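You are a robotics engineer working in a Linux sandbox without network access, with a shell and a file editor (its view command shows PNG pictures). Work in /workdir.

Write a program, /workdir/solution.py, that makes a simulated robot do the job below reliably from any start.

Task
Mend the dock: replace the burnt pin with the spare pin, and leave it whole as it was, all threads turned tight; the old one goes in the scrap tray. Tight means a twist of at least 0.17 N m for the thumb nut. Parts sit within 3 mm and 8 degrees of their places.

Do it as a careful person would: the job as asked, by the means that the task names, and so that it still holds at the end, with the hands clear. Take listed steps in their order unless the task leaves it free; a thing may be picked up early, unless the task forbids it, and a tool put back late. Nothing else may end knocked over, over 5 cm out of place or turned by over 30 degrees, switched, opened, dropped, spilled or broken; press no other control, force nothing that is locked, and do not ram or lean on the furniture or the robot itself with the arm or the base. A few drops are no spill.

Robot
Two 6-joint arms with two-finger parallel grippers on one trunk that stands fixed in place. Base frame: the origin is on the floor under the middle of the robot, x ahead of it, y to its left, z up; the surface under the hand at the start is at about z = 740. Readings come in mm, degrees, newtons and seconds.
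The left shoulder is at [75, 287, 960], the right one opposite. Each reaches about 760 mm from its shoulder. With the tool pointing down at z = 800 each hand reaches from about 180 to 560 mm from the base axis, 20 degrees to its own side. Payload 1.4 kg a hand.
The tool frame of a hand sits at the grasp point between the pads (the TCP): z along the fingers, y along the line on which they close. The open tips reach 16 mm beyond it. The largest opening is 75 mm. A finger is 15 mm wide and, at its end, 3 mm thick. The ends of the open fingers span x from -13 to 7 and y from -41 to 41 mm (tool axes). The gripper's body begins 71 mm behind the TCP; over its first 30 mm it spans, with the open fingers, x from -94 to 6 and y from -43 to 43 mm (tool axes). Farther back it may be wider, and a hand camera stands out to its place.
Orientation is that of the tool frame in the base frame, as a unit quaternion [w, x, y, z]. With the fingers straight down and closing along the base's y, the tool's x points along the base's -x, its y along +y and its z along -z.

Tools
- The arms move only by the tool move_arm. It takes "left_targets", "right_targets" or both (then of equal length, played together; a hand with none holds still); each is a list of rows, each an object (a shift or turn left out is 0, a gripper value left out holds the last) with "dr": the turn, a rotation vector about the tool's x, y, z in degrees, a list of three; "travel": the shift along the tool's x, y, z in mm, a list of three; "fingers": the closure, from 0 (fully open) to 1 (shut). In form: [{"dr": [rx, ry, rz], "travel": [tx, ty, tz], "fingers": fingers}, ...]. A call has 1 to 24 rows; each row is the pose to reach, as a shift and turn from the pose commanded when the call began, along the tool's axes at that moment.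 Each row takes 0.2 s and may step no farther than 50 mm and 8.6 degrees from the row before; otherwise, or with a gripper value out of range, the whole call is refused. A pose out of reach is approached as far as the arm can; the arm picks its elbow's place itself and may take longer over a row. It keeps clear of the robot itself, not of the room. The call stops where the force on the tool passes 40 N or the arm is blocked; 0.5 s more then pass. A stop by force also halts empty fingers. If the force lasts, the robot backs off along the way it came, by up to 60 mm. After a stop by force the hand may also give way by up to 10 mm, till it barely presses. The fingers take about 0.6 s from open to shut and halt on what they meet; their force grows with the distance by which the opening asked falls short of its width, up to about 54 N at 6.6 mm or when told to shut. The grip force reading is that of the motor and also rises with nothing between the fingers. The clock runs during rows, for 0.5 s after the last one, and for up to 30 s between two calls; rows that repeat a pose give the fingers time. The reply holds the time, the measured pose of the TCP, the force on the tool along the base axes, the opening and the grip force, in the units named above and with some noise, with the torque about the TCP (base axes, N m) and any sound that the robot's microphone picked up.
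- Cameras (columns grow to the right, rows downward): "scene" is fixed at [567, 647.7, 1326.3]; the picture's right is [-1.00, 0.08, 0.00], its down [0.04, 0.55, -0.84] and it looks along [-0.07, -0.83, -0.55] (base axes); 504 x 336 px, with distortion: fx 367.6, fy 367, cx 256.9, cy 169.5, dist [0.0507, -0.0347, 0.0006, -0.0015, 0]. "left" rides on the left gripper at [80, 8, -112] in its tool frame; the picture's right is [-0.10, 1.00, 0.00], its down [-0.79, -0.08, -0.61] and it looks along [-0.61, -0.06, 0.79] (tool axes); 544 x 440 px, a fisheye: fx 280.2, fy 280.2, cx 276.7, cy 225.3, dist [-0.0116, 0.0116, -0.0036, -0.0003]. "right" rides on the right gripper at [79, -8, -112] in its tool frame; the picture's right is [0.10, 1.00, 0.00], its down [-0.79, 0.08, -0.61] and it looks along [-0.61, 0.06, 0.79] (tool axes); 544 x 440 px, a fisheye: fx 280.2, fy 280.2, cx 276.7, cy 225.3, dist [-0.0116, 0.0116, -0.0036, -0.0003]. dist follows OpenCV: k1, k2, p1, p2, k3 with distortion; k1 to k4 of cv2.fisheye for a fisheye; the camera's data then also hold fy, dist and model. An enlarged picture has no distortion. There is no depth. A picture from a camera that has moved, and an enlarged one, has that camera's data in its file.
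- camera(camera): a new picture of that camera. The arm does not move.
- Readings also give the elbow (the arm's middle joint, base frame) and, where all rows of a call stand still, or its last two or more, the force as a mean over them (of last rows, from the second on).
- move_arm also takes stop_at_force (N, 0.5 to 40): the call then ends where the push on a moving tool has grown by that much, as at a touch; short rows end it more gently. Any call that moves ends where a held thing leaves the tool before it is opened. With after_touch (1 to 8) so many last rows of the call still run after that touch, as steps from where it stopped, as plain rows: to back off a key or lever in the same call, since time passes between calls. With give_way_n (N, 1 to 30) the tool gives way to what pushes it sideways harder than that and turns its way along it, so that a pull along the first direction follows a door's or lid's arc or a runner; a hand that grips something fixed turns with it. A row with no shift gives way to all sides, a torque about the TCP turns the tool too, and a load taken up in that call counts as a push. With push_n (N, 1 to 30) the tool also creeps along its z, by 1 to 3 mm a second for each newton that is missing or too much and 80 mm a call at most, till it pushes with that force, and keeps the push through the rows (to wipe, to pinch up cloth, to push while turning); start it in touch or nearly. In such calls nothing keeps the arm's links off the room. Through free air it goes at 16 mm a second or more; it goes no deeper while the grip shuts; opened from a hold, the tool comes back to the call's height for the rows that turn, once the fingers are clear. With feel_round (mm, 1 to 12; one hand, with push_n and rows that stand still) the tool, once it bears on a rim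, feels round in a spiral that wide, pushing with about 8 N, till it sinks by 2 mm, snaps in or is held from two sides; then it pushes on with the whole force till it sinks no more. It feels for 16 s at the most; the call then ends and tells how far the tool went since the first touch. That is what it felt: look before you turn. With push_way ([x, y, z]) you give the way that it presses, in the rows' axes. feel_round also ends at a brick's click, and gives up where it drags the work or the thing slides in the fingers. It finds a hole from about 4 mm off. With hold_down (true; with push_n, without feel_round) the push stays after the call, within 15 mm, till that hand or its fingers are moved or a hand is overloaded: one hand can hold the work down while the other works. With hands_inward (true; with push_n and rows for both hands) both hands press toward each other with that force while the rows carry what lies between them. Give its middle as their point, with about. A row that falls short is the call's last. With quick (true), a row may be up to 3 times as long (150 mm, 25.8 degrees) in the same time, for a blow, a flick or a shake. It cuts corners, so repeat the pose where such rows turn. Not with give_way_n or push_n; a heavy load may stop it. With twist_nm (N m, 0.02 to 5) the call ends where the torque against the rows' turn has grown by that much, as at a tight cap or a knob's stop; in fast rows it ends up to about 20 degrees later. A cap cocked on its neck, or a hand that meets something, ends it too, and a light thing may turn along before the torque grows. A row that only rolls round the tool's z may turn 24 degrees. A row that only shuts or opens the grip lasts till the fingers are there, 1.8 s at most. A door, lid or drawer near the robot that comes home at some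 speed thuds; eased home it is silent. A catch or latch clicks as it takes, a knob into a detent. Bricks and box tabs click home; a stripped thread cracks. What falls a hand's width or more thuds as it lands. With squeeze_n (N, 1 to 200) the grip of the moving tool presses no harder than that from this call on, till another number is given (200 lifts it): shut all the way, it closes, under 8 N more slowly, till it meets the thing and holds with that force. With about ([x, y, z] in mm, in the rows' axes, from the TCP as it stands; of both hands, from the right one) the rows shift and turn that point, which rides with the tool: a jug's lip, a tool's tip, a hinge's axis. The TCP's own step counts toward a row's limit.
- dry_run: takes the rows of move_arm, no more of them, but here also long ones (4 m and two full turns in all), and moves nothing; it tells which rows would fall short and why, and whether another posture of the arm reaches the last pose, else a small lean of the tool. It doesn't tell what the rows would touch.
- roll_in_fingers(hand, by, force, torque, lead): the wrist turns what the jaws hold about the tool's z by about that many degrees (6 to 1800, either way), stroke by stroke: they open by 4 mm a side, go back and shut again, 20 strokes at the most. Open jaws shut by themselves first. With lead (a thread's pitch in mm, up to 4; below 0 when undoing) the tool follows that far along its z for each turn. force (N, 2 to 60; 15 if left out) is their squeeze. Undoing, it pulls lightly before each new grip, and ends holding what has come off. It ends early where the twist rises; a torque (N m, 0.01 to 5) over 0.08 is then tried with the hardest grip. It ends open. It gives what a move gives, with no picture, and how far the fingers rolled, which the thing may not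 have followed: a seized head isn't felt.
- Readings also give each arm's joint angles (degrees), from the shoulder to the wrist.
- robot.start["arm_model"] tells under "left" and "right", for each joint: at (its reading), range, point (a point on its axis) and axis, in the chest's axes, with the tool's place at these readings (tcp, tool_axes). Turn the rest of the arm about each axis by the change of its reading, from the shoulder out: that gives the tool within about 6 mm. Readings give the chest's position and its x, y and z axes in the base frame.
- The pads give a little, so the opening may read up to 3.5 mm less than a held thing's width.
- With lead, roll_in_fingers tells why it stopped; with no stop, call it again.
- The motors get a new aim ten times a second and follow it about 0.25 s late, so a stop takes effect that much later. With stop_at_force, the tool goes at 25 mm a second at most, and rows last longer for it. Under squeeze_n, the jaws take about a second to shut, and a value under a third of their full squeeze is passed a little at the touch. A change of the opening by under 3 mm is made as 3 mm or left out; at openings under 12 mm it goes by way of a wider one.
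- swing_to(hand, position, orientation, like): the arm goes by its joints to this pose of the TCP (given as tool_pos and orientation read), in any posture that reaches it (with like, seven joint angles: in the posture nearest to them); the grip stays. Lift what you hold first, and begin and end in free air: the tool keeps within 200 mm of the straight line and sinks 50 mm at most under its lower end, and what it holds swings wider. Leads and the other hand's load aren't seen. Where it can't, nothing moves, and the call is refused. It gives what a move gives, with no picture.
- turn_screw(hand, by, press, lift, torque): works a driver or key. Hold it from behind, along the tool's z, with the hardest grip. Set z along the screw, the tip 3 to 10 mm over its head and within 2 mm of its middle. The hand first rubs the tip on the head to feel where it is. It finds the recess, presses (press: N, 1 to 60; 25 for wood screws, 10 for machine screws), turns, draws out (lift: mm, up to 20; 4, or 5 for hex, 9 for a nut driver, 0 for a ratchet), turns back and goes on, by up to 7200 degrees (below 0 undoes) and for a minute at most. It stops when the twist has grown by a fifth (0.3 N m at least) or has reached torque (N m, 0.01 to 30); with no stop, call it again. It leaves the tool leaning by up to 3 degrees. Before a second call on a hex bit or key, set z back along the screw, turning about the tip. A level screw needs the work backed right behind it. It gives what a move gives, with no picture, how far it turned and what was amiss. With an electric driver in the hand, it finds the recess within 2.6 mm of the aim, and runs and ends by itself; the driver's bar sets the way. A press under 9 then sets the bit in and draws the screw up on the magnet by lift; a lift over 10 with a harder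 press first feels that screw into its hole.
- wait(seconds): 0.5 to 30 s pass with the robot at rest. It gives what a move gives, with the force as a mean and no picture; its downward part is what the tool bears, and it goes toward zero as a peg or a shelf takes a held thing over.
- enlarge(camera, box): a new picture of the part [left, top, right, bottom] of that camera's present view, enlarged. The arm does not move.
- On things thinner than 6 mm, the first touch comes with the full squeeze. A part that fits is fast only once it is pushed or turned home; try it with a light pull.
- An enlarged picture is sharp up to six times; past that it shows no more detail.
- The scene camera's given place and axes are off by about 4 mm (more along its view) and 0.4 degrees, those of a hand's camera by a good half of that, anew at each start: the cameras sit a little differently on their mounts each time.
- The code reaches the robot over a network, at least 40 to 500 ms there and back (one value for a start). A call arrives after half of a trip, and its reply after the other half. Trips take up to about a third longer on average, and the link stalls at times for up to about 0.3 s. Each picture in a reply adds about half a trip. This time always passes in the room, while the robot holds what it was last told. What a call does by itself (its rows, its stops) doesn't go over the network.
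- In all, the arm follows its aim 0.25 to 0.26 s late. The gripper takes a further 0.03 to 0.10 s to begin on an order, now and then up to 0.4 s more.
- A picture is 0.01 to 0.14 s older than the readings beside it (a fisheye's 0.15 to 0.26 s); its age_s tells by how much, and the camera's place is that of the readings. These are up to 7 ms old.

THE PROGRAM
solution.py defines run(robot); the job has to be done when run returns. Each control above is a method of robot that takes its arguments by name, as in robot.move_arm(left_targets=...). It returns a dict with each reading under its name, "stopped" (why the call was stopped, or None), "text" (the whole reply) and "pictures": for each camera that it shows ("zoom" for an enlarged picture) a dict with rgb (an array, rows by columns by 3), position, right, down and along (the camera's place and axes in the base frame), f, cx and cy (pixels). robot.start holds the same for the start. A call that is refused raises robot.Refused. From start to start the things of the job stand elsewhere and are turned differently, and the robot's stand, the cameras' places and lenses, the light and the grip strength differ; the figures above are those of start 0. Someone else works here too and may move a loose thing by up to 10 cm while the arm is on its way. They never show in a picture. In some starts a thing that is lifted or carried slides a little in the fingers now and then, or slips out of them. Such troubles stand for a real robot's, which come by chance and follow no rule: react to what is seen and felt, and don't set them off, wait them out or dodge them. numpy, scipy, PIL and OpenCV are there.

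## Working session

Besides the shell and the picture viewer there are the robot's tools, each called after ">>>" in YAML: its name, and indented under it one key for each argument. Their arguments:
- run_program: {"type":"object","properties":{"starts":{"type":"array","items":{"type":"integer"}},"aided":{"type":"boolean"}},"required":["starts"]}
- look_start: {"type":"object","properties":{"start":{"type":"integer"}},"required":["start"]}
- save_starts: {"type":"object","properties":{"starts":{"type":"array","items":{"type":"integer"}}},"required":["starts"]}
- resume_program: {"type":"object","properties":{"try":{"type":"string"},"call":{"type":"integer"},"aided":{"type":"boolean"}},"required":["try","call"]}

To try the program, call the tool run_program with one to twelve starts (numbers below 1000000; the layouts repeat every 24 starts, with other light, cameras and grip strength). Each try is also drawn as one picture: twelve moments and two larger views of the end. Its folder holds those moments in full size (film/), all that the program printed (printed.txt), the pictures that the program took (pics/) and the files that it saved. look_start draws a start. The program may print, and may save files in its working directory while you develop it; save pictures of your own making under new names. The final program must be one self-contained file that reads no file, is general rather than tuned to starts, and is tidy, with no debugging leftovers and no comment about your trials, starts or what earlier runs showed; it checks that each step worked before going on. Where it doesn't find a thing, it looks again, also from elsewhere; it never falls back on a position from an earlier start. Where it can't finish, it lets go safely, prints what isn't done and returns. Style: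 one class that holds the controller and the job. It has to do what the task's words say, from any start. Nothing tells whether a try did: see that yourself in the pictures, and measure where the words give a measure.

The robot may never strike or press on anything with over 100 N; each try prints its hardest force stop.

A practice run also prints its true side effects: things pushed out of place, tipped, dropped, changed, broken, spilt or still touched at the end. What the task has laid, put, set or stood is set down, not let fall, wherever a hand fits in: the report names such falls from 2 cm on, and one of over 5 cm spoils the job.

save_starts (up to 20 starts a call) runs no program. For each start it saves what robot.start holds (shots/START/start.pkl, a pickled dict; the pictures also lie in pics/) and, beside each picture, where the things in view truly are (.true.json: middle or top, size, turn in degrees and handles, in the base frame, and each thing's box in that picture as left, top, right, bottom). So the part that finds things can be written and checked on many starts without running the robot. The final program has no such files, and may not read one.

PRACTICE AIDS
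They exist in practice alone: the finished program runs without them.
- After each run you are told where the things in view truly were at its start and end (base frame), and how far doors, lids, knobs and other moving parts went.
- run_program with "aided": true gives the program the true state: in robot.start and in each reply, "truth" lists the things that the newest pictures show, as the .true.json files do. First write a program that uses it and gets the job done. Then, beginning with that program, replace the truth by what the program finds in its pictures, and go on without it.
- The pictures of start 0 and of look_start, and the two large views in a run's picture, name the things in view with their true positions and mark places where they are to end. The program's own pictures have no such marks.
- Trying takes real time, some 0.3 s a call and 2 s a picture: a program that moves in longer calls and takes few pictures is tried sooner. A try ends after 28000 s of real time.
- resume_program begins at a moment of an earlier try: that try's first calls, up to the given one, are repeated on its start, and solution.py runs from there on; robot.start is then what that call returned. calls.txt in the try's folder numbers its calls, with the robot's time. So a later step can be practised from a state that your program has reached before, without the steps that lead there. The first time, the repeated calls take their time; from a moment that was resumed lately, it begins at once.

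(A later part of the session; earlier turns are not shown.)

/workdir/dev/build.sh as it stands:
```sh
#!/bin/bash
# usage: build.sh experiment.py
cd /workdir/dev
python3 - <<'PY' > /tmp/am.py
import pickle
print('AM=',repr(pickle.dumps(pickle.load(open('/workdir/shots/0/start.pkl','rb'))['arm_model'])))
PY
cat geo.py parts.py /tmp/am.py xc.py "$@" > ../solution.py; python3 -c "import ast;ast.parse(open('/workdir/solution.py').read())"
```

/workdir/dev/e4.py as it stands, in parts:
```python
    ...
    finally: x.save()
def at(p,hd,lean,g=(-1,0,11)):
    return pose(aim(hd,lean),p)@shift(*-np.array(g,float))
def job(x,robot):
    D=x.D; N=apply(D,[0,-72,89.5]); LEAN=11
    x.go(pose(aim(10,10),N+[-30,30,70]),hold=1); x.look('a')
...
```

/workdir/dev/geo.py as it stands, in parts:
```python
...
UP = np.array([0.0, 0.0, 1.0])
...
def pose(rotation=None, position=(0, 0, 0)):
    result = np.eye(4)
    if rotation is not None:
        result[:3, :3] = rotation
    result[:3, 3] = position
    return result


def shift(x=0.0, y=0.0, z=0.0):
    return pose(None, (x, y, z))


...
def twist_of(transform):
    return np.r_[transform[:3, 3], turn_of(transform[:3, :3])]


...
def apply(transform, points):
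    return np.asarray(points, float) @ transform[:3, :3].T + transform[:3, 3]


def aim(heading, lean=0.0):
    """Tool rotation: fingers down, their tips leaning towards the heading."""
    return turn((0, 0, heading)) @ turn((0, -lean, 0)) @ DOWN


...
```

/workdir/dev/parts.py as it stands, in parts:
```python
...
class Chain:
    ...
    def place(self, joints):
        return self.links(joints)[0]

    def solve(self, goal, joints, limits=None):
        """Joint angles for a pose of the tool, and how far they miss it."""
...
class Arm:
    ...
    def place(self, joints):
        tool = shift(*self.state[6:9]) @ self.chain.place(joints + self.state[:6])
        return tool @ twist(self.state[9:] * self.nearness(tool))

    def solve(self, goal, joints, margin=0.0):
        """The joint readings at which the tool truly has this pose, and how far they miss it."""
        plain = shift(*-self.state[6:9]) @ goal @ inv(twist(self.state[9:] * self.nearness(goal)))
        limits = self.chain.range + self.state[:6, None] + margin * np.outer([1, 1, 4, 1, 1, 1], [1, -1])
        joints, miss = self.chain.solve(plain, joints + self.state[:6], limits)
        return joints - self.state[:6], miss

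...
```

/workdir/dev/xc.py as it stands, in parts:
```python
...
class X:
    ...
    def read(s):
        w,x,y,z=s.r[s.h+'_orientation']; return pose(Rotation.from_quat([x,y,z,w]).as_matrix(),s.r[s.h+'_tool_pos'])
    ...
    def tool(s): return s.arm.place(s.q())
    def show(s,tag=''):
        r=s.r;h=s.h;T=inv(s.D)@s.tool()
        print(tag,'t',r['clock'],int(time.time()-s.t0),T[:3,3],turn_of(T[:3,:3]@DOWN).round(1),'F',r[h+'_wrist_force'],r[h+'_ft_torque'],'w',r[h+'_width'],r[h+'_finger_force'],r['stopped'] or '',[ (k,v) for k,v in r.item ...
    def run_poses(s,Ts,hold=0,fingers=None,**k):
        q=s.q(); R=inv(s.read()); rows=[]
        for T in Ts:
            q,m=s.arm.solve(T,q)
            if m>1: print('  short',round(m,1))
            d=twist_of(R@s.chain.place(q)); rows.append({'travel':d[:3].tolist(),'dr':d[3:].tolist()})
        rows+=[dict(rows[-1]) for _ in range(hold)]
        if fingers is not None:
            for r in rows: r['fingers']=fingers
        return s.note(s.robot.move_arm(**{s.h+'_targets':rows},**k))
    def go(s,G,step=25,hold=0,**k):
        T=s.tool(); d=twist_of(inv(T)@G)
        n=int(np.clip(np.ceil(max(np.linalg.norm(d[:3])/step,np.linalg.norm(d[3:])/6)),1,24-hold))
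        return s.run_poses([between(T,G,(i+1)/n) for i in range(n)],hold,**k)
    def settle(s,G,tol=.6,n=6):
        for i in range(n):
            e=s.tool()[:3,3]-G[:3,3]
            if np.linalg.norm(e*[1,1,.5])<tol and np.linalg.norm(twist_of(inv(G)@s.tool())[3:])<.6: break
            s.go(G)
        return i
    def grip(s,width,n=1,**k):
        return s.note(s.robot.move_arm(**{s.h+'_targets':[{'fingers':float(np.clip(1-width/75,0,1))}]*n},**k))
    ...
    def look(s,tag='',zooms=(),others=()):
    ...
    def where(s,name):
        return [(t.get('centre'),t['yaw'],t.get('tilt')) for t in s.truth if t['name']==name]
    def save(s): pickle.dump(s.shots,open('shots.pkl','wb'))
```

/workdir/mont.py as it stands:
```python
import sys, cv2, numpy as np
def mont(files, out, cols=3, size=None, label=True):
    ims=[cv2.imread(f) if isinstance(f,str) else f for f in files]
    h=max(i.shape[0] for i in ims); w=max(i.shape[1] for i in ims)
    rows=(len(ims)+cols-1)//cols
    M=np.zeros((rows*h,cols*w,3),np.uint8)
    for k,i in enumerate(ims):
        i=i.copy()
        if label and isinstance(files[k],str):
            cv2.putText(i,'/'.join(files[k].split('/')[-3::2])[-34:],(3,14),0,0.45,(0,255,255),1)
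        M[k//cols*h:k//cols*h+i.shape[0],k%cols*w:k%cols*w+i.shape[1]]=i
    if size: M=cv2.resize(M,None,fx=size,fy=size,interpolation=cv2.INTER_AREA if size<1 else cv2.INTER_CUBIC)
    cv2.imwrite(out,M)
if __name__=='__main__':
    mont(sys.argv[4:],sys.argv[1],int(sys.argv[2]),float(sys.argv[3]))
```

>>> run_program:
  starts: [0]
  aided: true

```text
start 0: the program crashed; ended at 357 s after 248 calls; force stops 0; side effects: none; picture: runs/007_start0/film.png
truly, at the start (base frame, mm): spare pin middle [400.0, -263.0, 762.0], turned 66.0 degrees; insulating bridge middle [500.0, -150.0, 799.0], turned -90.0 degrees; dock ring middle [500.0, -150.0, 814.0], turned -90.0 degrees; thumb nut middle [500.0, -78.0, 823.0], turned -90.0 degrees; thumb nut middle [500.0, -222.0, 823.0], turned -90.0 degrees; dock scrap top [560.0, 150.0, 744.0], turned -90.0 degrees; spares board middle [540.0, -350.0, 750.0], turned -90.0 degrees; scrap tray middle [560.0, 150.0, 757.0], turned -90.0 degrees
truly, at the end (base frame, mm): blue pin middle [500.0, -173.0, 784.0], turned -90.0 degrees; spare pin middle [400.0, -263.0, 762.0], turned 66.0 degrees; insulating bridge middle [500.0, -150.0, 799.0], turned -90.0 degrees; dock ring middle [500.0, -150.0, 814.0], turned -90.0 degrees; thumb nut middle [500.0, -78.0, 823.0], turned -90.0 degrees; thumb nut middle [500.0, -222.0, 829.0], turned 92.0 degrees; burnt pin middle [500.0, -150.0, 784.0], turned -90.0 degrees; dock scrap top [560.0, 150.0, 744.0], turned -90.0 degrees; spares board middle [540.0, -350.0, 750.0], turned -90.0 degrees; leaflet middle [840.0, -110.0, 873.0], turned -107.0 degrees; scrap tray middle [560.0, 150.0, 757.0], turned -90.0 degrees
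69.38 107.27] [ -6.6  -9.7 -69.9] F [0.8, -0.2, -0.1] [0.02, 0.0, 0.04] w 35.8 0.0  
grip t 330.8 488 [ -1.41 -69.57 104.38] [ -6.9  -9.5 -69.8] F [-0.9, 0.0, 0.0] [0.04, 0.02, -0.01] w 23.8 14.0  
turned t 336.2 497 [  0.94 -74.15 108.62] [ 10.3  -7.5 109.3] F [-0.9, -0.3, 0.1] [0.0, -0.02, 0.01] w 23.8 14.4  
pull t 337.2 499 [  0.72 -74.67 110.97] [ 10.6  -7.4 109.1] F [-2.8, -0.2, -0.7] [0.03, -0.02, 0.0] w 23.8 15.0  
 look t14 0.87 219 moved [ 0.28 -1.08  0.27] [0.05 0.   0.02] state [ -0.4  -0.8   0.3  -3.3  -0.2   3.9 -14.5   0.1  -2.6]
[([500.0, -223.0, 836.0], 95.0, 1)]
 look s15 0.88 283 moved [-0.02  1.53  0.51] [ 0.15 -0.24  0.31] state [ -0.3  -0.8   0.3  -3.3  -0.2   3.9 -14.5  -0.2  -2.5]
at 0 1 t 346.9 511 [ -0.96 -69.42 114.36] [ -6.6  -9.6 -69.8] F [-0.7, -0.4, -0.5] [0.06, 0.03, 0.01] w 35.8 0.1  
grip t 348.5 513 [ -0.44 -69.33 113.69] [ -6.6  -9.7 -70.1] F [-1.4, 0.1, 1.0] [-0.01, 0.02, 0.05] w 23.6 14.4  
turned t 352.8 517 [ 18.55 -62.65 116.42] [  4.1 -16.1  32.5] F [1.2, -0.4, -0.2] [-0.01, -0.02, 0.01] w 0.0 0.2 stopped in row 14 (right hand): the held thing left the tool; the commanded pose is now the measured one [('stopped in row 14 (right hand)', 'the held thing left the tool; the commanded pose is now the measured one')]
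pull t 353.8 518 [ 13.45 -63.82 116.51] [  4.1 -14.9  32.5] F [-0.1, -0.4, -0.6] [0.03, -0.01, 0.01] w 0.0 0.0  
 look t15 0.76 523 moved [-1.01  0.31 -0.46] [0.3  0.2  0.13] state [ -0.3  -0.8   0.3  -3.3  -0.2   4.  -14.3  -0.6  -2.8]
[([500.0, -222.0, 829.0], 92.0, 0)]
Traceback (most recent call last):
  File "solution.py", line 590, in run
    try: job(x,robot)
         ~~~^^^^^^^^^
  File "solution.py", line 616, in job
    x.run_poses([at(N+UP*(z+2),H1+(-70-H1)*j/24,LEAN) for j in range(1,25)])
    ~~~~~~~~~~~^^^^^^^^^^^^^^^^^^^^^^^^^^^^^^^^^^^^^^^^^^^^^^^^^^^^^^^^^^^^^
  File "solution.py", line 548, in run_poses
    return s.note(s.robot.move_arm(**{s.h+'_targets':rows},**k))
                  ~~~~~~~~~~~~~~~~^^^^^^^^^^^^^^^^^^^^^^^^^^^^^
Refused: row 1 steps farther than a row can; nothing moved
```

```bash
cd /workdir; head -34 runs/007_start0/printed.txt | cut -c1-150; grep -E '^\[\(|^pull|^turned' runs/007_start0/printed.txt | tail -n +10| cut -c1-110; P=runs/007_start0/pics; python3 mont.py /tmp/a.png 4 0.7 $(ls $P/*zoom.png)
```

```text
 look a 0.95 299 moved [-1.75  3.82  2.92] [ 1.91 -3.48 -4.36] state [  0.   -0.3  -0.1  -3.3  -0.1   4.4 -15.6  -3.7  -0.2]
 look b 0.93 356 moved [ 0.09 -0.4  -0.23] [0.14 0.   0.14] state [ -0.1  -0.2  -0.2  -3.4  -0.2   4.3 -16.   -3.7   0. ]
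 look s0 0.87 301 moved [-0.2   2.29  0.23] [-0.16 -0.09  0.21] state [ -0.   -0.4  -0.1  -3.2  -0.1   4.2 -15.4  -2.6  -1.1]
at 2 1 t 20.4 24 [ -0.81 -69.33 100.42] [ -7.   -9.5 -70.3] F [-1.3, -0.8, 0.4] [-0.02, -0.03, 0.0] w 38.0 0.0  
grip t 22.0 27 [ -0.91 -69.22 100.34] [ -7.   -9.6 -70.3] F [1.0, 0.8, 1.1] [0.03, 0.0, -0.04] w 23.8 21.2  
  brk t 23.0 29 [ -1.3  -69.27 100.26] [ -6.5  -9.8 -65.5] F [1.8, 0.7, 1.0] [-0.07, 0.06, -0.07] w 23.8 20.6  
[([500.0, -78.0, 823.0], -90.0, 0), ([500.0, -222.0, 823.0], -85.0, 0)]
  brk t 24.0 31 [ -1.53 -68.39 100.25] [ -5.6 -10.  -59.5] F [1.6, -0.5, 0.0] [-0.01, -0.09, -0.04] w 23.8 20.8  
[([500.0, -78.0, 823.0], -90.0, 0), ([500.0, -222.0, 823.0], -79.0, 0)]
  brk t 25.0 34 [ -1.59 -70.47 100.12] [ -5.2 -10.  -54.9] F [-1.9, 0.3, 0.1] [0.04, -0.18, -0.06] w 23.8 21.0  
[([500.0, -78.0, 823.0], -90.0, 0), ([500.0, -222.0, 823.0], -74.0, 0)]
  brk t 26.1 36 [ -1.8  -70.03 100.44] [ -4.7 -10.1 -50.1] F [2.4, 1.1, 0.4] [-0.17, 0.08, -0.03] w 23.8 20.7  
[([500.0, -78.0, 823.0], -90.0, 0), ([500.0, -222.0, 823.0], -70.0, 0)]
  brk t 27.1 39 [ -2.15 -69.16 100.22] [ -4.3 -10.2 -44.6] F [-0.6, 0.4, -0.8] [0.07, -0.06, -0.04] w 23.8 20.2  
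[([500.0, -78.0, 823.0], -90.0, 0), ([500.0, -222.0, 823.0], -64.0, 0)]
  brk t 28.2 42 [ -2.12 -69.99 100.15] [ -3.7 -10.7 -40.3] F [-0.4, 0.4, -1.4] [0.01, -0.08, -0.02] w 23.8 20.5  
[([500.0, -78.0, 823.0], -90.0, 0), ([500.0, -222.0, 823.0], -60.0, 0)]
turned t 33.6 54 [  0.38 -74.6  100.71] [ 10.7  -7.7 110.2] F [0.4, 0.0, -1.8] [-0.09, 0.16, 0.04] w 23.6 26.8  
pull t 34.6 57 [  0.37 -74.61 100.88] [ 10.8  -7.6 110.2] F [-1.3, 0.1, -2.6] [0.06, -0.07, -0.06] w 23.6 26.2  
 look t0 0.89 214 moved [ 0.67 -0.18 -0.12] [ 0.16 -0.03  0.02] state [ -0.2  -0.5  -0.2  -3.1  -0.2   4.1 -15.3  -1.8  -1.8]
[([500.0, -222.0, 823.0], 93.0, 0)]
 look s1 0.86 295 moved [-0.44  0.59  0.04] [-0.09 -0.12  0.09] state [ -0.1  -0.5  -0.2  -3.2  -0.2   4.1 -15.4  -1.7  -1.8]
at 2 2 t 46.8 75 [ -1.44 -69.25  99.91] [ -6.8  -9.5 -69.9] F [-0.7, -0.8, -0.8] [-0.02, -0.01, 0.02] w 35.6 0.0  
grip t 48.4 77 [ -1.23 -69.15  99.84] [ -6.8  -9.6 -70. ] F [1.5, 0.0, 2.1] [-0.08, 0.1, -0.02] w 23.9 14.4  
turned t 53.8 89 [  0.78 -75.23 100.33] [ 11.   -7.9 108.8] F [-0.1, 0.2, -0.5] [-0.13, 0.18, -0.07] w 23.9 14.7  
pull t 55.0 93 [  0.78 -74.71 100.75] [ 10.9  -8.  109. ] F [0.6, 1.1, -1.1] [0.13, -0.07, -0.03] w 23.9 15.0  
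 look t1 0.74 475 moved [ 0.65 -0.46 -1.17] [ 0.06  0.09 -0.12] state [ -0.2  -0.5  -0.2  -3.1  -0.2   4.  -15.3  -1.5  -2. ]
[([500.0, -222.0, 824.0], -87.0, 0)]
 look s2 0.87 302 moved [-0.33  0.22  0.08] [-0.08 -0.09 -0.03] state [ -0.2  -0.5  -0.2  -3.2  -0.2   4.  -15.5  -1.3  -1.9]
at 5 1 t 69.9 115 [ -0.96 -69.57 101.67] [ -6.7  -9.7 -69.9] F [-2.1, -0.5, -0.2] [-0.03, -0.04, -0.03] w 35.9 0.2  
grip t 71.5 118 [ -0.88 -69.98 104.92] [ -6.9  -9.7 -70. ] F [-1.1, 0.3, 0.6] [0.02, -0.07, -0.05] w 23.6 13.1  
turned t 76.9 131 [  0.81 -73.6  104.56] [ 10.5  -7.9 109. ] F [-1.1, 0.1, 0.3] [-0.03, 0.08, -0.05] w 23.6 13.4  
pull t 78.0 134 [  0.71 -73.6  104.86] [ 10.5  -7.9 109. ] F [-0.7, -0.4, -1.6] [-0.03, 0.06, -0.01] w 23.6 13.5  
 look t2 0.88 212 moved [ 0.25 -1.2   0.22] [ 0.08  0.   -0.13] state [ -0.2  -0.5  -0.1  -3.2  -0.2   4.1 -15.4  -1.5  -1.9]
turned t 53.8 89 [  0.78 -75.23 100.33] [ 11.   -7.9 108.8] F [-0.1, 0.2, -0.5] [-0.13, 0.18, -0.07] w 23.9 14
pull t 55.0 93 [  0.78 -74.71 100.75] [ 10.9  -8.  109. ] F [0.6, 1.1, -1.1] [0.13, -0.07, -0.03] w 23.9 15.0 
[([500.0, -222.0, 824.0], -87.0, 0)]
turned t 76.9 131 [  0.81 -73.6  104.56] [ 10.5  -7.9 109. ] F [-1.1, 0.1, 0.3] [-0.03, 0.08, -0.05] w 23.6 13
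pull t 78.0 134 [  0.71 -73.6  104.86] [ 10.5  -7.9 109. ] F [-0.7, -0.4, -1.6] [-0.03, 0.06, -0.01] w 23.6 13
[([500.0, -222.0, 824.0], 92.0, 0)]
turned t 98.9 169 [  0.35 -73.98 102.45] [ 10.7  -8.2 108.9] F [-2.6, -0.2, 0.9] [0.03, 0.07, -0.08] w 23.9 14
pull t 99.9 172 [  0.84 -73.87 103.27] [ 10.5  -8.2 108.9] F [0.8, 0.9, -2.5] [0.03, -0.05, -0.05] w 23.9 14.2
[([500.0, -222.0, 825.0], -88.0, 0)]
turned t 121.9 201 [ -0.14 -72.97 103.47] [ 11.2  -8.  109.2] F [-2.8, -0.8, 0.8] [0.01, 0.0, -0.04] w 23.6 13
pull t 122.9 203 [ -0.35 -72.66 103.85] [ 11.2  -7.8 109.2] F [-0.9, 0.2, -1.9] [-0.03, 0.05, -0.03] w 23.6 13
[([500.0, -222.0, 825.0], 92.0, 0)]
turned t 144.9 233 [  0.63 -74.33 102.27] [ 10.8  -7.6 109.3] F [-3.1, -0.4, -0.2] [0.12, -0.06, -0.05] w 23.9
pull t 145.9 234 [  0.73 -74.64 102.75] [ 10.9  -7.6 109.1] F [-0.6, 0.6, -0.8] [0.08, -0.09, -0.07] w 23.9 14
[([500.0, -222.0, 826.0], -88.0, 0)]
turned t 165.6 264 [  0.78 -74.62 103.63] [ 10.9  -7.9 108.9] F [-0.4, 0.0, 0.1] [-0.05, 0.14, -0.05] w 23.9 1
pull t 166.6 266 [  0.58 -74.83 104.02] [ 10.9  -7.9 108.9] F [-0.6, -0.5, -2.6] [-0.07, 0.03, -0.03] w 23.9 1
[([500.0, -222.0, 826.0], 93.0, 0)]
turned t 191.1 297 [  0.4  -73.44 103.73] [ 10.6  -8.2 109.1] F [-2.7, -0.2, 0.8] [-0.03, 0.07, -0.05] w 23.8 
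pull t 192.1 299 [  0.4  -72.72 104.21] [ 10.8  -8.  109.1] F [-1.1, -0.9, -1.7] [0.05, -0.09, -0.01] w 23.8 1
[([500.0, -222.0, 827.0], -87.0, 0)]
turned t 211.8 327 [  0.23 -72.77 103.69] [ 11.2  -8.3 109.1] F [-0.4, -0.3, -1.9] [0.07, 0.07, -0.04] w 23.8 
pull t 212.8 329 [  0.42 -73.38 104.25] [ 11.3  -8.  109. ] F [-1.3, -0.4, -3.7] [0.02, -0.04, -0.02] w 23.8 1
[([500.0, -222.0, 827.0], 93.0, 0)]
turned t 237.0 357 [  0.74 -74.42 104.52] [ 10.6  -7.9 109.6] F [-0.8, 0.4, 0.2] [-0.04, 0.2, -0.05] w 23.9 14
pull t 238.1 359 [  0.63 -74.11 104.79] [ 10.8  -7.8 109.6] F [-1.2, 0.5, -1.4] [0.07, -0.14, -0.04] w 23.9 14
[([500.0, -222.0, 828.0], -87.0, 0)]
turned t 258.5 389 [  1.54 -72.87 105.8 ] [ 10.6  -7.8 109. ] F [1.5, -0.2, -2.2] [0.11, -0.1, -0.07] w 23.8 1
pull t 259.5 391 [  0.54 -73.48 105.54] [ 10.9  -7.6 108.9] F [-0.5, -1.0, -3.0] [0.03, -0.05, -0.06] w 23.8 1
[([500.0, -222.0, 828.0], 93.0, 0)]
turned t 280.3 417 [  0.76 -73.35 107.43] [ 10.8  -8.2 109.6] F [-2.6, -0.5, 1.0] [0.04, -0.03, -0.04] w 23.9 
pull t 281.3 419 [  1.03 -74.07 109.81] [ 10.9  -8.2 109.3] F [-0.9, -0.2, -0.3] [0.05, 0.01, -0.02] w 23.9 15
[([500.0, -222.0, 831.0], -87.0, 0)]
turned t 298.0 445 [  0.69 -75.73 110.71] [ 10.5  -7.6 109.3] F [-0.4, 0.0, 0.1] [0.01, -0.01, -0.03] w 23.9 1
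pull t 299.0 447 [  0.17 -75.84 112.66] [ 10.7  -7.5 109.1] F [-1.1, -0.1, -0.5] [-0.02, -0.01, -0.01] w 23.9 
[([499.0, -223.0, 833.0], 93.0, 0)]
turned t 318.4 472 [  1.91 -75.26 111.73] [ 10.6  -7.8 109.4] F [2.9, 1.1, 1.1] [-0.03, 0.05, -0.02] w 23.6 14
pull t 319.4 473 [  0.82 -74.64 111.36] [ 10.9  -7.5 109.5] F [0.3, -0.1, -0.3] [0.01, -0.01, -0.04] w 23.6 13
[([500.0, -222.0, 829.0], -85.0, 1)]
turned t 336.2 497 [  0.94 -74.15 108.62] [ 10.3  -7.5 109.3] F [-0.9, -0.3, 0.1] [0.0, -0.02, 0.01] w 23.8 14
pull t 337.2 499 [  0.72 -74.67 110.97] [ 10.6  -7.4 109.1] F [-2.8, -0.2, -0.7] [0.03, -0.02, 0.0] w 23.8 15.
[([500.0, -223.0, 836.0], 95.0, 1)]
turned t 352.8 517 [ 18.55 -62.65 116.42] [  4.1 -16.1  32.5] F [1.2, -0.4, -0.2] [-0.01, -0.02, 0.01] w 0.0 0
pull t 353.8 518 [ 13.45 -63.82 116.51] [  4.1 -14.9  32.5] F [-0.1, -0.4, -0.6] [0.03, -0.01, 0.01] w 0.0 0.0
[([500.0, -222.0, 829.0], 92.0, 0)]
```

View /tmp/a.png

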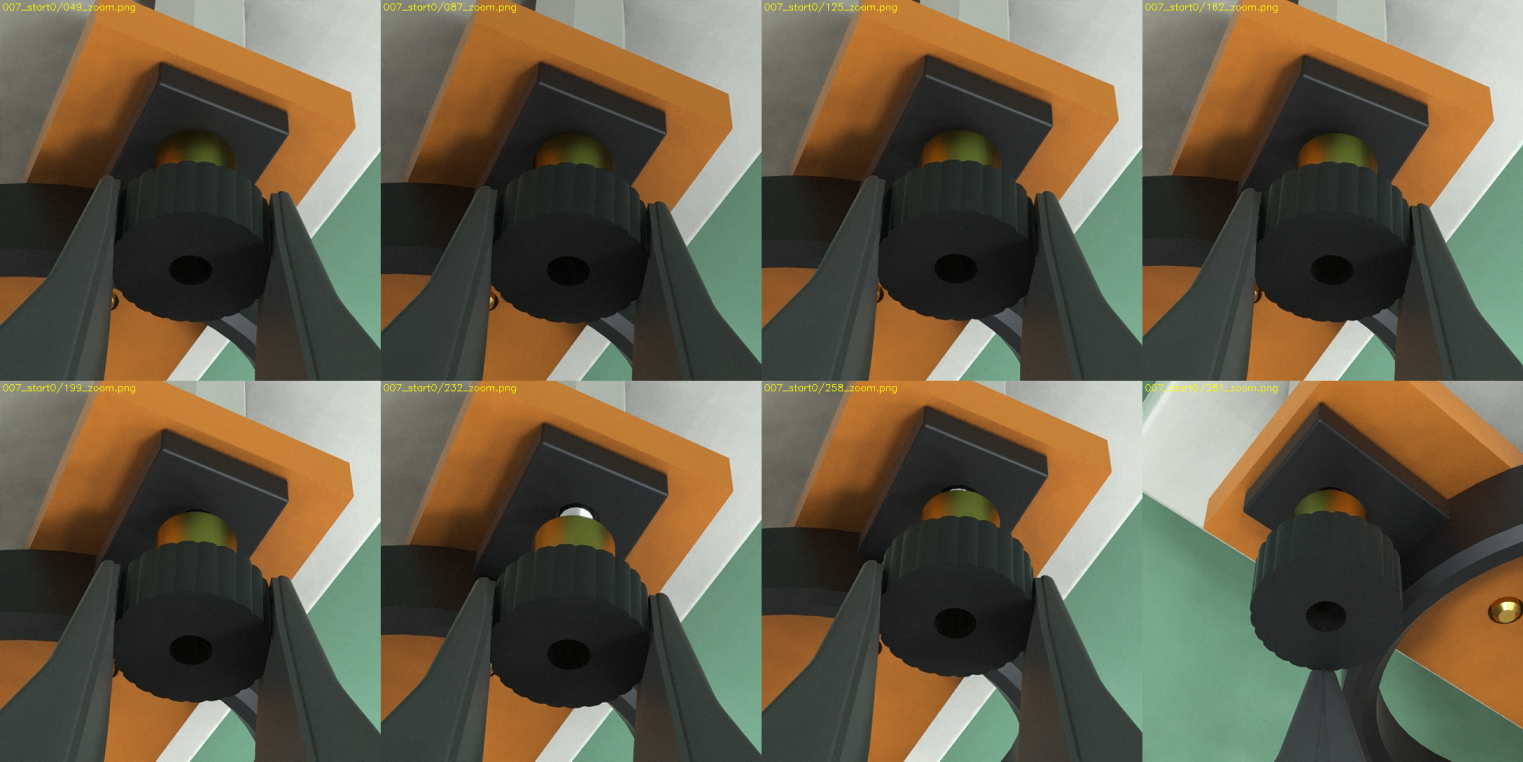

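```bash
cd /workdir/dev
python3 - <<'EOF'
s=open('xc.py').read()
s=s.replace("""        for T in Ts:
            q,m=s.arm.solve(T,q)
            if m>1: print('  short',round(m,1))
            d=twist_of(R@s.chain.place(q)); rows.append({'travel':d[:3].tolist(),'dr':d[3:].tolist()})
""","""        for T in Ts:
            if np.isscalar(T):
                rows.append({**(rows[-1] if rows else {}),'fingers':float(np.clip(1-T/75,0,1))}); continue
            q,m=s.arm.solve(T,q)
            if m>1: print('  short',round(m,1))
            d=twist_of(R@s.chain.place(q)); rows.append({'travel':d[:3].tolist(),'dr':d[3:].tolist()})
""")
s+='''
def at(p,hd,lean,g=(-1,0,11)):
    return pose(aim(hd,lean),p)@shift(*-np.array(g,float))
'''
open('xc.py','w').write(s)
EOF
cat > e5.py <<'EOF'
def run(robot):
    x=X(robot,shift(500,-150,740))
    try: job(x,robot)
    finally: x.save()
def nut_off(x,y,park,H0,H1,LEAN=11):
    D=x.D; N=apply(D,[0,y,89.5])
    x.go(at(N+UP*25,H0,LEAN),fingers=0.5); x.look('b')
    x.on=x.on[:-1]; z=0
    G=at(N+UP*1.,H0,LEAN); x.go(G,step=6); x.settle(G,1); x.look('s'); x.settle(G,1); x.show('at')
    for i in range(11):
        dz=(H1-H0)/360*(z<6); T0=x.tool(); off=T0[:3,3]-at(N+UP*(z+1),H0,LEAN)[:3,3]
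        fw=[at(N+off+UP*(z+1+dz*j/9),H0+(H1-H0)*j/9,LEAN) for j in range(1,10)]
        bk=[at(N+off*[.5,.5,1-.3*j/9]*[2-j/9,2-j/9,1]+UP*(z+1+dz),H1+(H0-H1)*j/9,LEAN) for j in range(1,10)]
        x.run_poses([22.5]+fw+[fw[-1],36]+bk+[bk[-1]],quick=True); z+=dz; x.show('stroke %.1f'%z)
        if i%3==1: x.look('t'); print(x.where('thumb nut'))
    G=at(N+UP*(6+0.),H0,LEAN); x.settle(G,1); x.grip(0,squeeze_n=30); x.show('grip')
    x.go(shift(z=30)@x.tool(),step=5); x.show('lift'); x.look('off',[(N+UP*10,35)]); print(x.where('thumb nut'))
    x.go(at(np.array([*park,N[2]+36]),10,LEAN)); x.look('carry',[(x.tool()[:3,3]-UP*15,25)])
    x.go(at(np.array([*park,740+19.5+10]),10,LEAN)); x.go(at(np.array([*park,740+19.5-3]),10,LEAN),step=3,hold=1); x.show('down')
    x.grip(40,squeeze_n=200); x.go(shift(z=30)@x.tool(),step=10); x.look('parked',[([*park,750],30)]); print(x.where('thumb nut'))
    x.go(shift(z=90)@x.tool())
def job(x,robot):
    D=x.D
    x.go(pose(aim(10,10),apply(D,[-30,-40,160])),hold=1); x.look('a')
    nut_off(x,-72,(400,-200),-95,115)
    nut_off(x,72,(400,-130),-80,130)
    x.go(at(apply(D,[-30,0,130]),10,11)); x.look('nonuts',[(apply(D,[0,-72,75]),25)])
    # ring
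    hd=40; p=apply(D,[-50*np.sin(np.radians(hd)),50*np.cos(np.radians(hd)),74])
    x.go(at(p+UP*30,hd,11),fingers=1-22/75); x.look('ring0'); x.go(at(p,hd,11),step=6); x.settle(at(p,hd,11),1); x.look('ring1'); x.settle(at(p,hd,11),1); x.show('at')
    x.grip(0,n=2); x.show('grip'); x.on=x.on[:1]
    for k in range(4):
        x.go(shift(z=10)@x.tool(),step=3); x.show('lift')
    x.look('ringup',[(apply(D,[0,0,100]),95)]); print(x.where('dock ring'))
    pk=p+[-170,100,0]; x.go(at(pk+UP*40,hd,11)); x.go(at(pk-UP*54,hd,11)); x.go(at(pk-UP*67,hd,11),step=3,hold=1); x.show('down')
    x.grip(22); x.go(shift(z=40)@x.tool(),step=10); x.look('ringparked'); print(x.where('dock ring')); x.go(shift(z=90)@x.tool())
    # bridge
    p=apply(D,[0,-10,61]); hd=90
    x.go(at(p+UP*50,hd,5),fingers=1-66/75); x.look('br0'); x.go(at(p,hd,5),step=8); x.settle(at(p,hd,5),1); x.look('br1'); x.settle(at(p,hd,5),1); x.show('at')
    x.grip(0,n=2); x.show('grip'); x.on=[]
    for k in range(5):
        x.go(shift(z=10)@x.tool(),step=3); x.show('lift')
    x.look('bridgeup'); print(x.where('insulating bridge'))
    pk=np.array([300,-260,p[2]]); x.go(at(pk+UP*50,hd,5)); x.go(at(pk-UP*44,hd,5)); x.go(at(pk-UP*57,hd,5),step=3,hold=1); x.show('down')
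    x.grip(66); x.go(shift(z=40)@x.tool(),step=10); x.look('bridgeparked'); print(x.where('insulating bridge')); x.go(shift(z=90)@x.tool(),fingers=0)
    for (dx,dy,dz,hd,ln) in [(-20,0,130,10,10),(-20,-72,110,0,30),(-10,-10,110,70,15)]:
        x.go(pose(aim(hd,ln),apply(D,[dx,dy,dz])),hold=2); x.look('bare',[(apply(D,[0,-72,58]),42),(apply(D,[0,-11,45]),32)])
EOF
./build.sh e5.py
```

```text
(no output)
```

>>> run_program:
  starts: [0]
  aided: true

```text
start 0: the program crashed; ended at 125 s after 68 calls; force stops 0; side effects: dock nut is still touched; dock ring is still touched; picture: runs/008_start0/film.png
truly, at the start (base frame, mm): spare pin middle [400.0, -263.0, 762.0], turned 66.0 degrees; insulating bridge middle [500.0, -150.0, 799.0], turned -90.0 degrees; dock ring middle [500.0, -150.0, 814.0], turned -90.0 degrees; thumb nut middle [500.0, -78.0, 823.0], turned -90.0 degrees; thumb nut middle [500.0, -222.0, 823.0], turned -90.0 degrees; dock scrap top [560.0, 150.0, 744.0], turned -90.0 degrees; spares board middle [540.0, -350.0, 750.0], turned -90.0 degrees; scrap tray middle [560.0, 150.0, 757.0], turned -90.0 degrees
truly, at the end (base frame, mm): blue pin middle [500.0, -173.0, 784.0], turned -90.0 degrees; spare pin middle [400.0, -263.0, 762.0], turned 66.0 degrees; insulating bridge middle [500.0, -150.0, 799.0], turned -90.0 degrees; dock ring middle [501.0, -151.0, 814.0], turned -90.0 degrees; thumb nut middle [500.0, -78.0, 823.0], turned 91.0 degrees; thumb nut middle [399.0, -198.0, 752.0], turned 150.0 degrees; burnt pin middle [500.0, -150.0, 784.0], turned -90.0 degrees; dock scrap top [560.0, 150.0, 744.0], turned -90.0 degrees; scrap tray middle [560.0, 150.0, 757.0], turned -90.0 degrees; spares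 board middle [540.0, -350.0, 750.0], turned -90.0 degrees; leaflet middle [840.0, -110.0, 873.0], turned -107.0 degrees
.7 -15.5  -6.8  -0.1]
down t 93.4 142 [-103.08  -49.3    28.67] [  1.2 -11.   10.1] F [-0.4, -0.3, 4.0] [-0.07, 0.03, -0.01] w 23.5 31.7  
 look parked 0.98 102 moved [ 0.52  0.17 -0.21] [-0.11  0.    0.05] state [  0.4  -0.4  -0.1  -3.4  -0.    4.7 -15.4  -6.6  -1.2]
[([500.0, -78.0, 823.0], -90.0, 0), ([399.0, -198.0, 752.0], 150.0, 0)]
  short 33.9
 look b 0.33 69 moved [16.26  1.64  7.69] [-0.93 -0.47 -0.32] state [-1.9 -3.1  4.2 -5.2  0.2  2.6 -8.1 13.9 -0.6]
 look s 0.86 192 moved [-1.11  2.44  1.05] [ 1.16 -1.09 -0.35] state [-1.8 -3.4  4.2 -5.3  0.1  2.8 -8.6 13.  -2.2]
at t 116.3 178 [  1.62  74.88 103.31] [ -6.9 -10.2 -79.7] F [0.1, -0.7, 1.0] [0.02, 0.0, 0.02] w 38.8 0.9  [('stops so far', 1)]
stroke 0.6 t 121.9 190 [ 1.66 89.1  96.41] [ -5.6  -7.9 -79. ] F [1.6, 2.0, 0.3] [0.04, -0.04, 0.09] w 36.1 0.9  [('stops so far', 1)]
stroke 1.2 t 124.8 199 [-5.31 68.83 99.38] [13.1 -4.8 19. ] F [3.6, -0.5, 0.5] [0.13, 0.07, -0.07] w 24.5 13.0 stopped in row 10 (right hand): the arm was blocked (hand on something outside); the commanded pose is now the measured one [('stops so far', 2), ('stopped in row 10 (right hand)', 'the arm was blocked (hand on something outside); the commanded pose is now the measured one')]
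 look t 0.87 343 moved [-11.18  -2.04  -6.84] [ 0.5   2.45 -1.26] state [-0.4 -2.   3.3 -5.2  0.1  4.5 -9.1  1.1  2.6]
[([500.0, -78.0, 823.0], 91.0, 0), ([399.0, -198.0, 752.0], 150.0, 0)]
Traceback (most recent call last):
  File "solution.py", line 595, in run
    try: job(x,robot)
         ~~~^^^^^^^^^
  File "solution.py", line 618, in job
    nut_off(x,72,(400,-130),-80,130)
    ~~~~~~~^^^^^^^^^^^^^^^^^^^^^^^^^
  File "solution.py", line 606, in nut_off
    x.run_poses([22.5]+fw+[fw[-1],36]+bk+[bk[-1]],quick=True); z+=dz; x.show('stroke %.1f'%z)
    ~~~~~~~~~~~^^^^^^^^^^^^^^^^^^^^^^^^^^^^^^^^^^^^^^^^^^^^^^
  File "solution.py", line 550, in run_poses
    return s.note(s.robot.move_arm(**{s.h+'_targets':rows},**k))
                  ~~~~~~~~~~~~~~~~^^^^^^^^^^^^^^^^^^^^^^^^^^^^^
Refused: row 2 steps farther than a row can; nothing moved
```

```bash
cd /workdir; head -34 runs/008_start0/printed.txt | cut -c1-170;  P=runs/008_start0/pics; python3 mont.py /tmp/a.png 3 0.9 $(ls $P/*zoom.png)
```

```text
 look a 0.96 301 moved [-1.74  3.81  3.  ] [ 2.05 -3.5  -4.31] state [ -0.   -0.3  -0.1  -3.3  -0.2   4.4 -15.7  -4.   -0.2]
 look b 0.80 226 moved [ 0.05  0.3  -0.23] [-0.25  0.03  0.23] state [  0.1  -0.3  -0.1  -3.3  -0.1   4.4 -15.4  -4.5  -0.1]
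 look s 0.82 257 moved [0.07 0.59 0.01] [ 0.07 -0.   -0.07] state [  0.1  -0.4  -0.2  -3.2  -0.1   4.4 -15.3  -4.1  -0.9]
at t 14.8 20 [  0.24 -69.35 101.35] [ -9.   -8.3 -94.6] F [0.7, -0.1, -0.3] [-0.02, 0.02, -0.02] w 38.0 0.0  
stroke 0.6 t 20.4 28 [  1.1  -68.94 106.83] [ -8.6  -8.8 -94.7] F [-1.0, 0.4, 0.5] [0.01, 0.01, 0.02] w 36.3 0.1  
stroke 1.2 t 25.8 36 [  1.1  -69.16 105.23] [ -9.1  -8.3 -94.6] F [2.3, 0.7, -0.7] [0.0, 0.06, 0.0] w 36.3 0.1  
 look t 0.81 253 moved [-0.55  1.16 -0.46] [-0.05  0.05  0.25] state [  0.1  -0.4  -0.2  -3.1  -0.1   4.4 -15.2  -3.9  -1.4]
[([500.0, -78.0, 823.0], -90.0, 0), ([500.0, -222.0, 824.0], -32.0, 0)]
stroke 1.8 t 31.6 48 [  0.76 -67.92 105.31] [ -9.1  -8.3 -94.6] F [0.0, -0.8, 0.6] [0.0, 0.04, -0.02] w 36.3 0.1  
stroke 2.3 t 37.0 57 [  0.29 -69.31 104.3 ] [ -9.1  -8.2 -94.9] F [0.2, 0.5, -0.3] [0.01, -0.02, -0.02] w 36.3 0.1  
stroke 2.9 t 42.5 64 [  0.08 -68.84 103.74] [ -9.3  -8.3 -94.5] F [0.8, 0.7, -0.2] [0.01, -0.06, 0.03] w 36.3 0.0  
 look t 0.81 251 moved [0.27 0.12 0.35] [-0.01 -0.15  0.05] state [  0.1  -0.4  -0.2  -3.1  -0.    4.4 -15.2  -4.   -1.5]
[([500.0, -78.0, 823.0], -90.0, 0), ([500.0, -222.0, 826.0], -129.0, 0)]
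stroke 3.5 t 48.2 73 [  0.35 -68.57 105.29] [ -8.8  -8.5 -94.5] F [1.2, 0.1, -0.5] [0.01, -0.02, -0.01] w 36.3 0.1  
stroke 4.1 t 53.6 79 [ -0.87 -68.88 106.02] [ -9.5  -8.3 -94.6] F [-0.9, 0.2, -0.2] [0.02, -0.03, -0.03] w 36.3 0.2  
stroke 4.7 t 59.0 87 [  1.04 -69.13 106.58] [ -9.   -8.5 -94.9] F [-0.4, 0.3, 1.0] [0.03, -0.02, 0.01] w 36.2 0.0  
 look t 0.78 240 moved [0.3  0.12 0.02] [-0.01 -0.13  0.02] state [  0.1  -0.4  -0.2  -3.1  -0.    4.4 -15.2  -4.2  -1.3]
[([500.0, -78.0, 823.0], -90.0, 0), ([500.0, -222.0, 827.0], 138.0, 0)]
stroke 5.2 t 64.8 95 [  0.23 -68.93 106.79] [ -9.1  -8.3 -94.7] F [-0.4, 0.7, -0.5] [0.03, 0.01, -0.01] w 36.2 0.1  
stroke 5.8 t 70.3 102 [ -0.27 -69.27 106.29] [ -9.4  -8.1 -94.7] F [-3.2, -0.9, 0.2] [0.0, -0.05, 0.04] w 36.2 0.0  
stroke 6.4 t 75.7 108 [  0.93 -68.42 108.07] [ -8.6  -8.7 -94.7] F [0.4, -0.3, -0.1] [0.01, -0.02, -0.02] w 36.1 0.1  
 look t 0.78 236 moved [-0.19  0.19  0.18] [0.04 0.04 0.04] state [  0.1  -0.4  -0.2  -3.1  -0.    4.4 -15.2  -4.2  -1.3]
[([500.0, -78.0, 823.0], -90.0, 0), ([500.0, -223.0, 829.0], 44.0, 0)]
grip t 82.6 119 [  0.46 -69.   106.65] [ -8.9  -8.4 -94.7] F [-1.4, 0.4, 0.1] [0.0, 0.01, -0.01] w 23.5 32.0  
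lift t 84.7 122 [  1.3  -68.89 132.85] [ -9.   -8.3 -94.7] F [-0.2, -0.6, -0.6] [0.03, 0.01, -0.01] w 23.5 31.1  
 look off 0.78 442 moved [ 0.16 -0.84 -1.28] [ 0.03 -0.09 -0.21] state [  0.2  -0.3  -0.2  -3.3  -0.    4.5 -15.6  -4.5  -0.5]
[([500.0, -78.0, 823.0], -90.0, 0), ([502.0, -222.0, 855.0], 44.0, 0)]
 look carry 0.70 265 moved [-0.65 -1.49 -0.1 ] [ 0.16 -0.41 -0.  ] state [  0.4  -0.4   0.1  -3.6  -0.1   4.7 -15.5  -6.8  -0.1]
down t 93.4 142 [-103.08  -49.3    28.67] [  1.2 -11.   10.1] F [-0.4, -0.3, 4.0] [-0.07, 0.03, -0.01] w 23.5 31.7  
 look parked 0.98 102 moved [ 0.52  0.17 -0.21] [-0.11  0.    0.05] state [  0.4  -0.4  -0.1  -3.4  -0.    4.7 -15.4  -6.6  -1.2]
[([500.0, -78.0, 823.0], -90.0, 0), ([399.0, -198.0, 752.0], 150.0, 0)]
  short 33.9
 look b 0.33 69 moved [16.26  1.64  7.69] [-0.93 -0.47 -0.32] state [-1.9 -3.1  4.2 -5.2  0.2  2.6 -8.1 13.9 -0.6]
 look s 0.86 192 moved [-1.11  2.44  1.05] [ 1.16 -1.09 -0.35] state [-1.8 -3.4  4.2 -5.3  0.1  2.8 -8.6 13.  -2.2]
```

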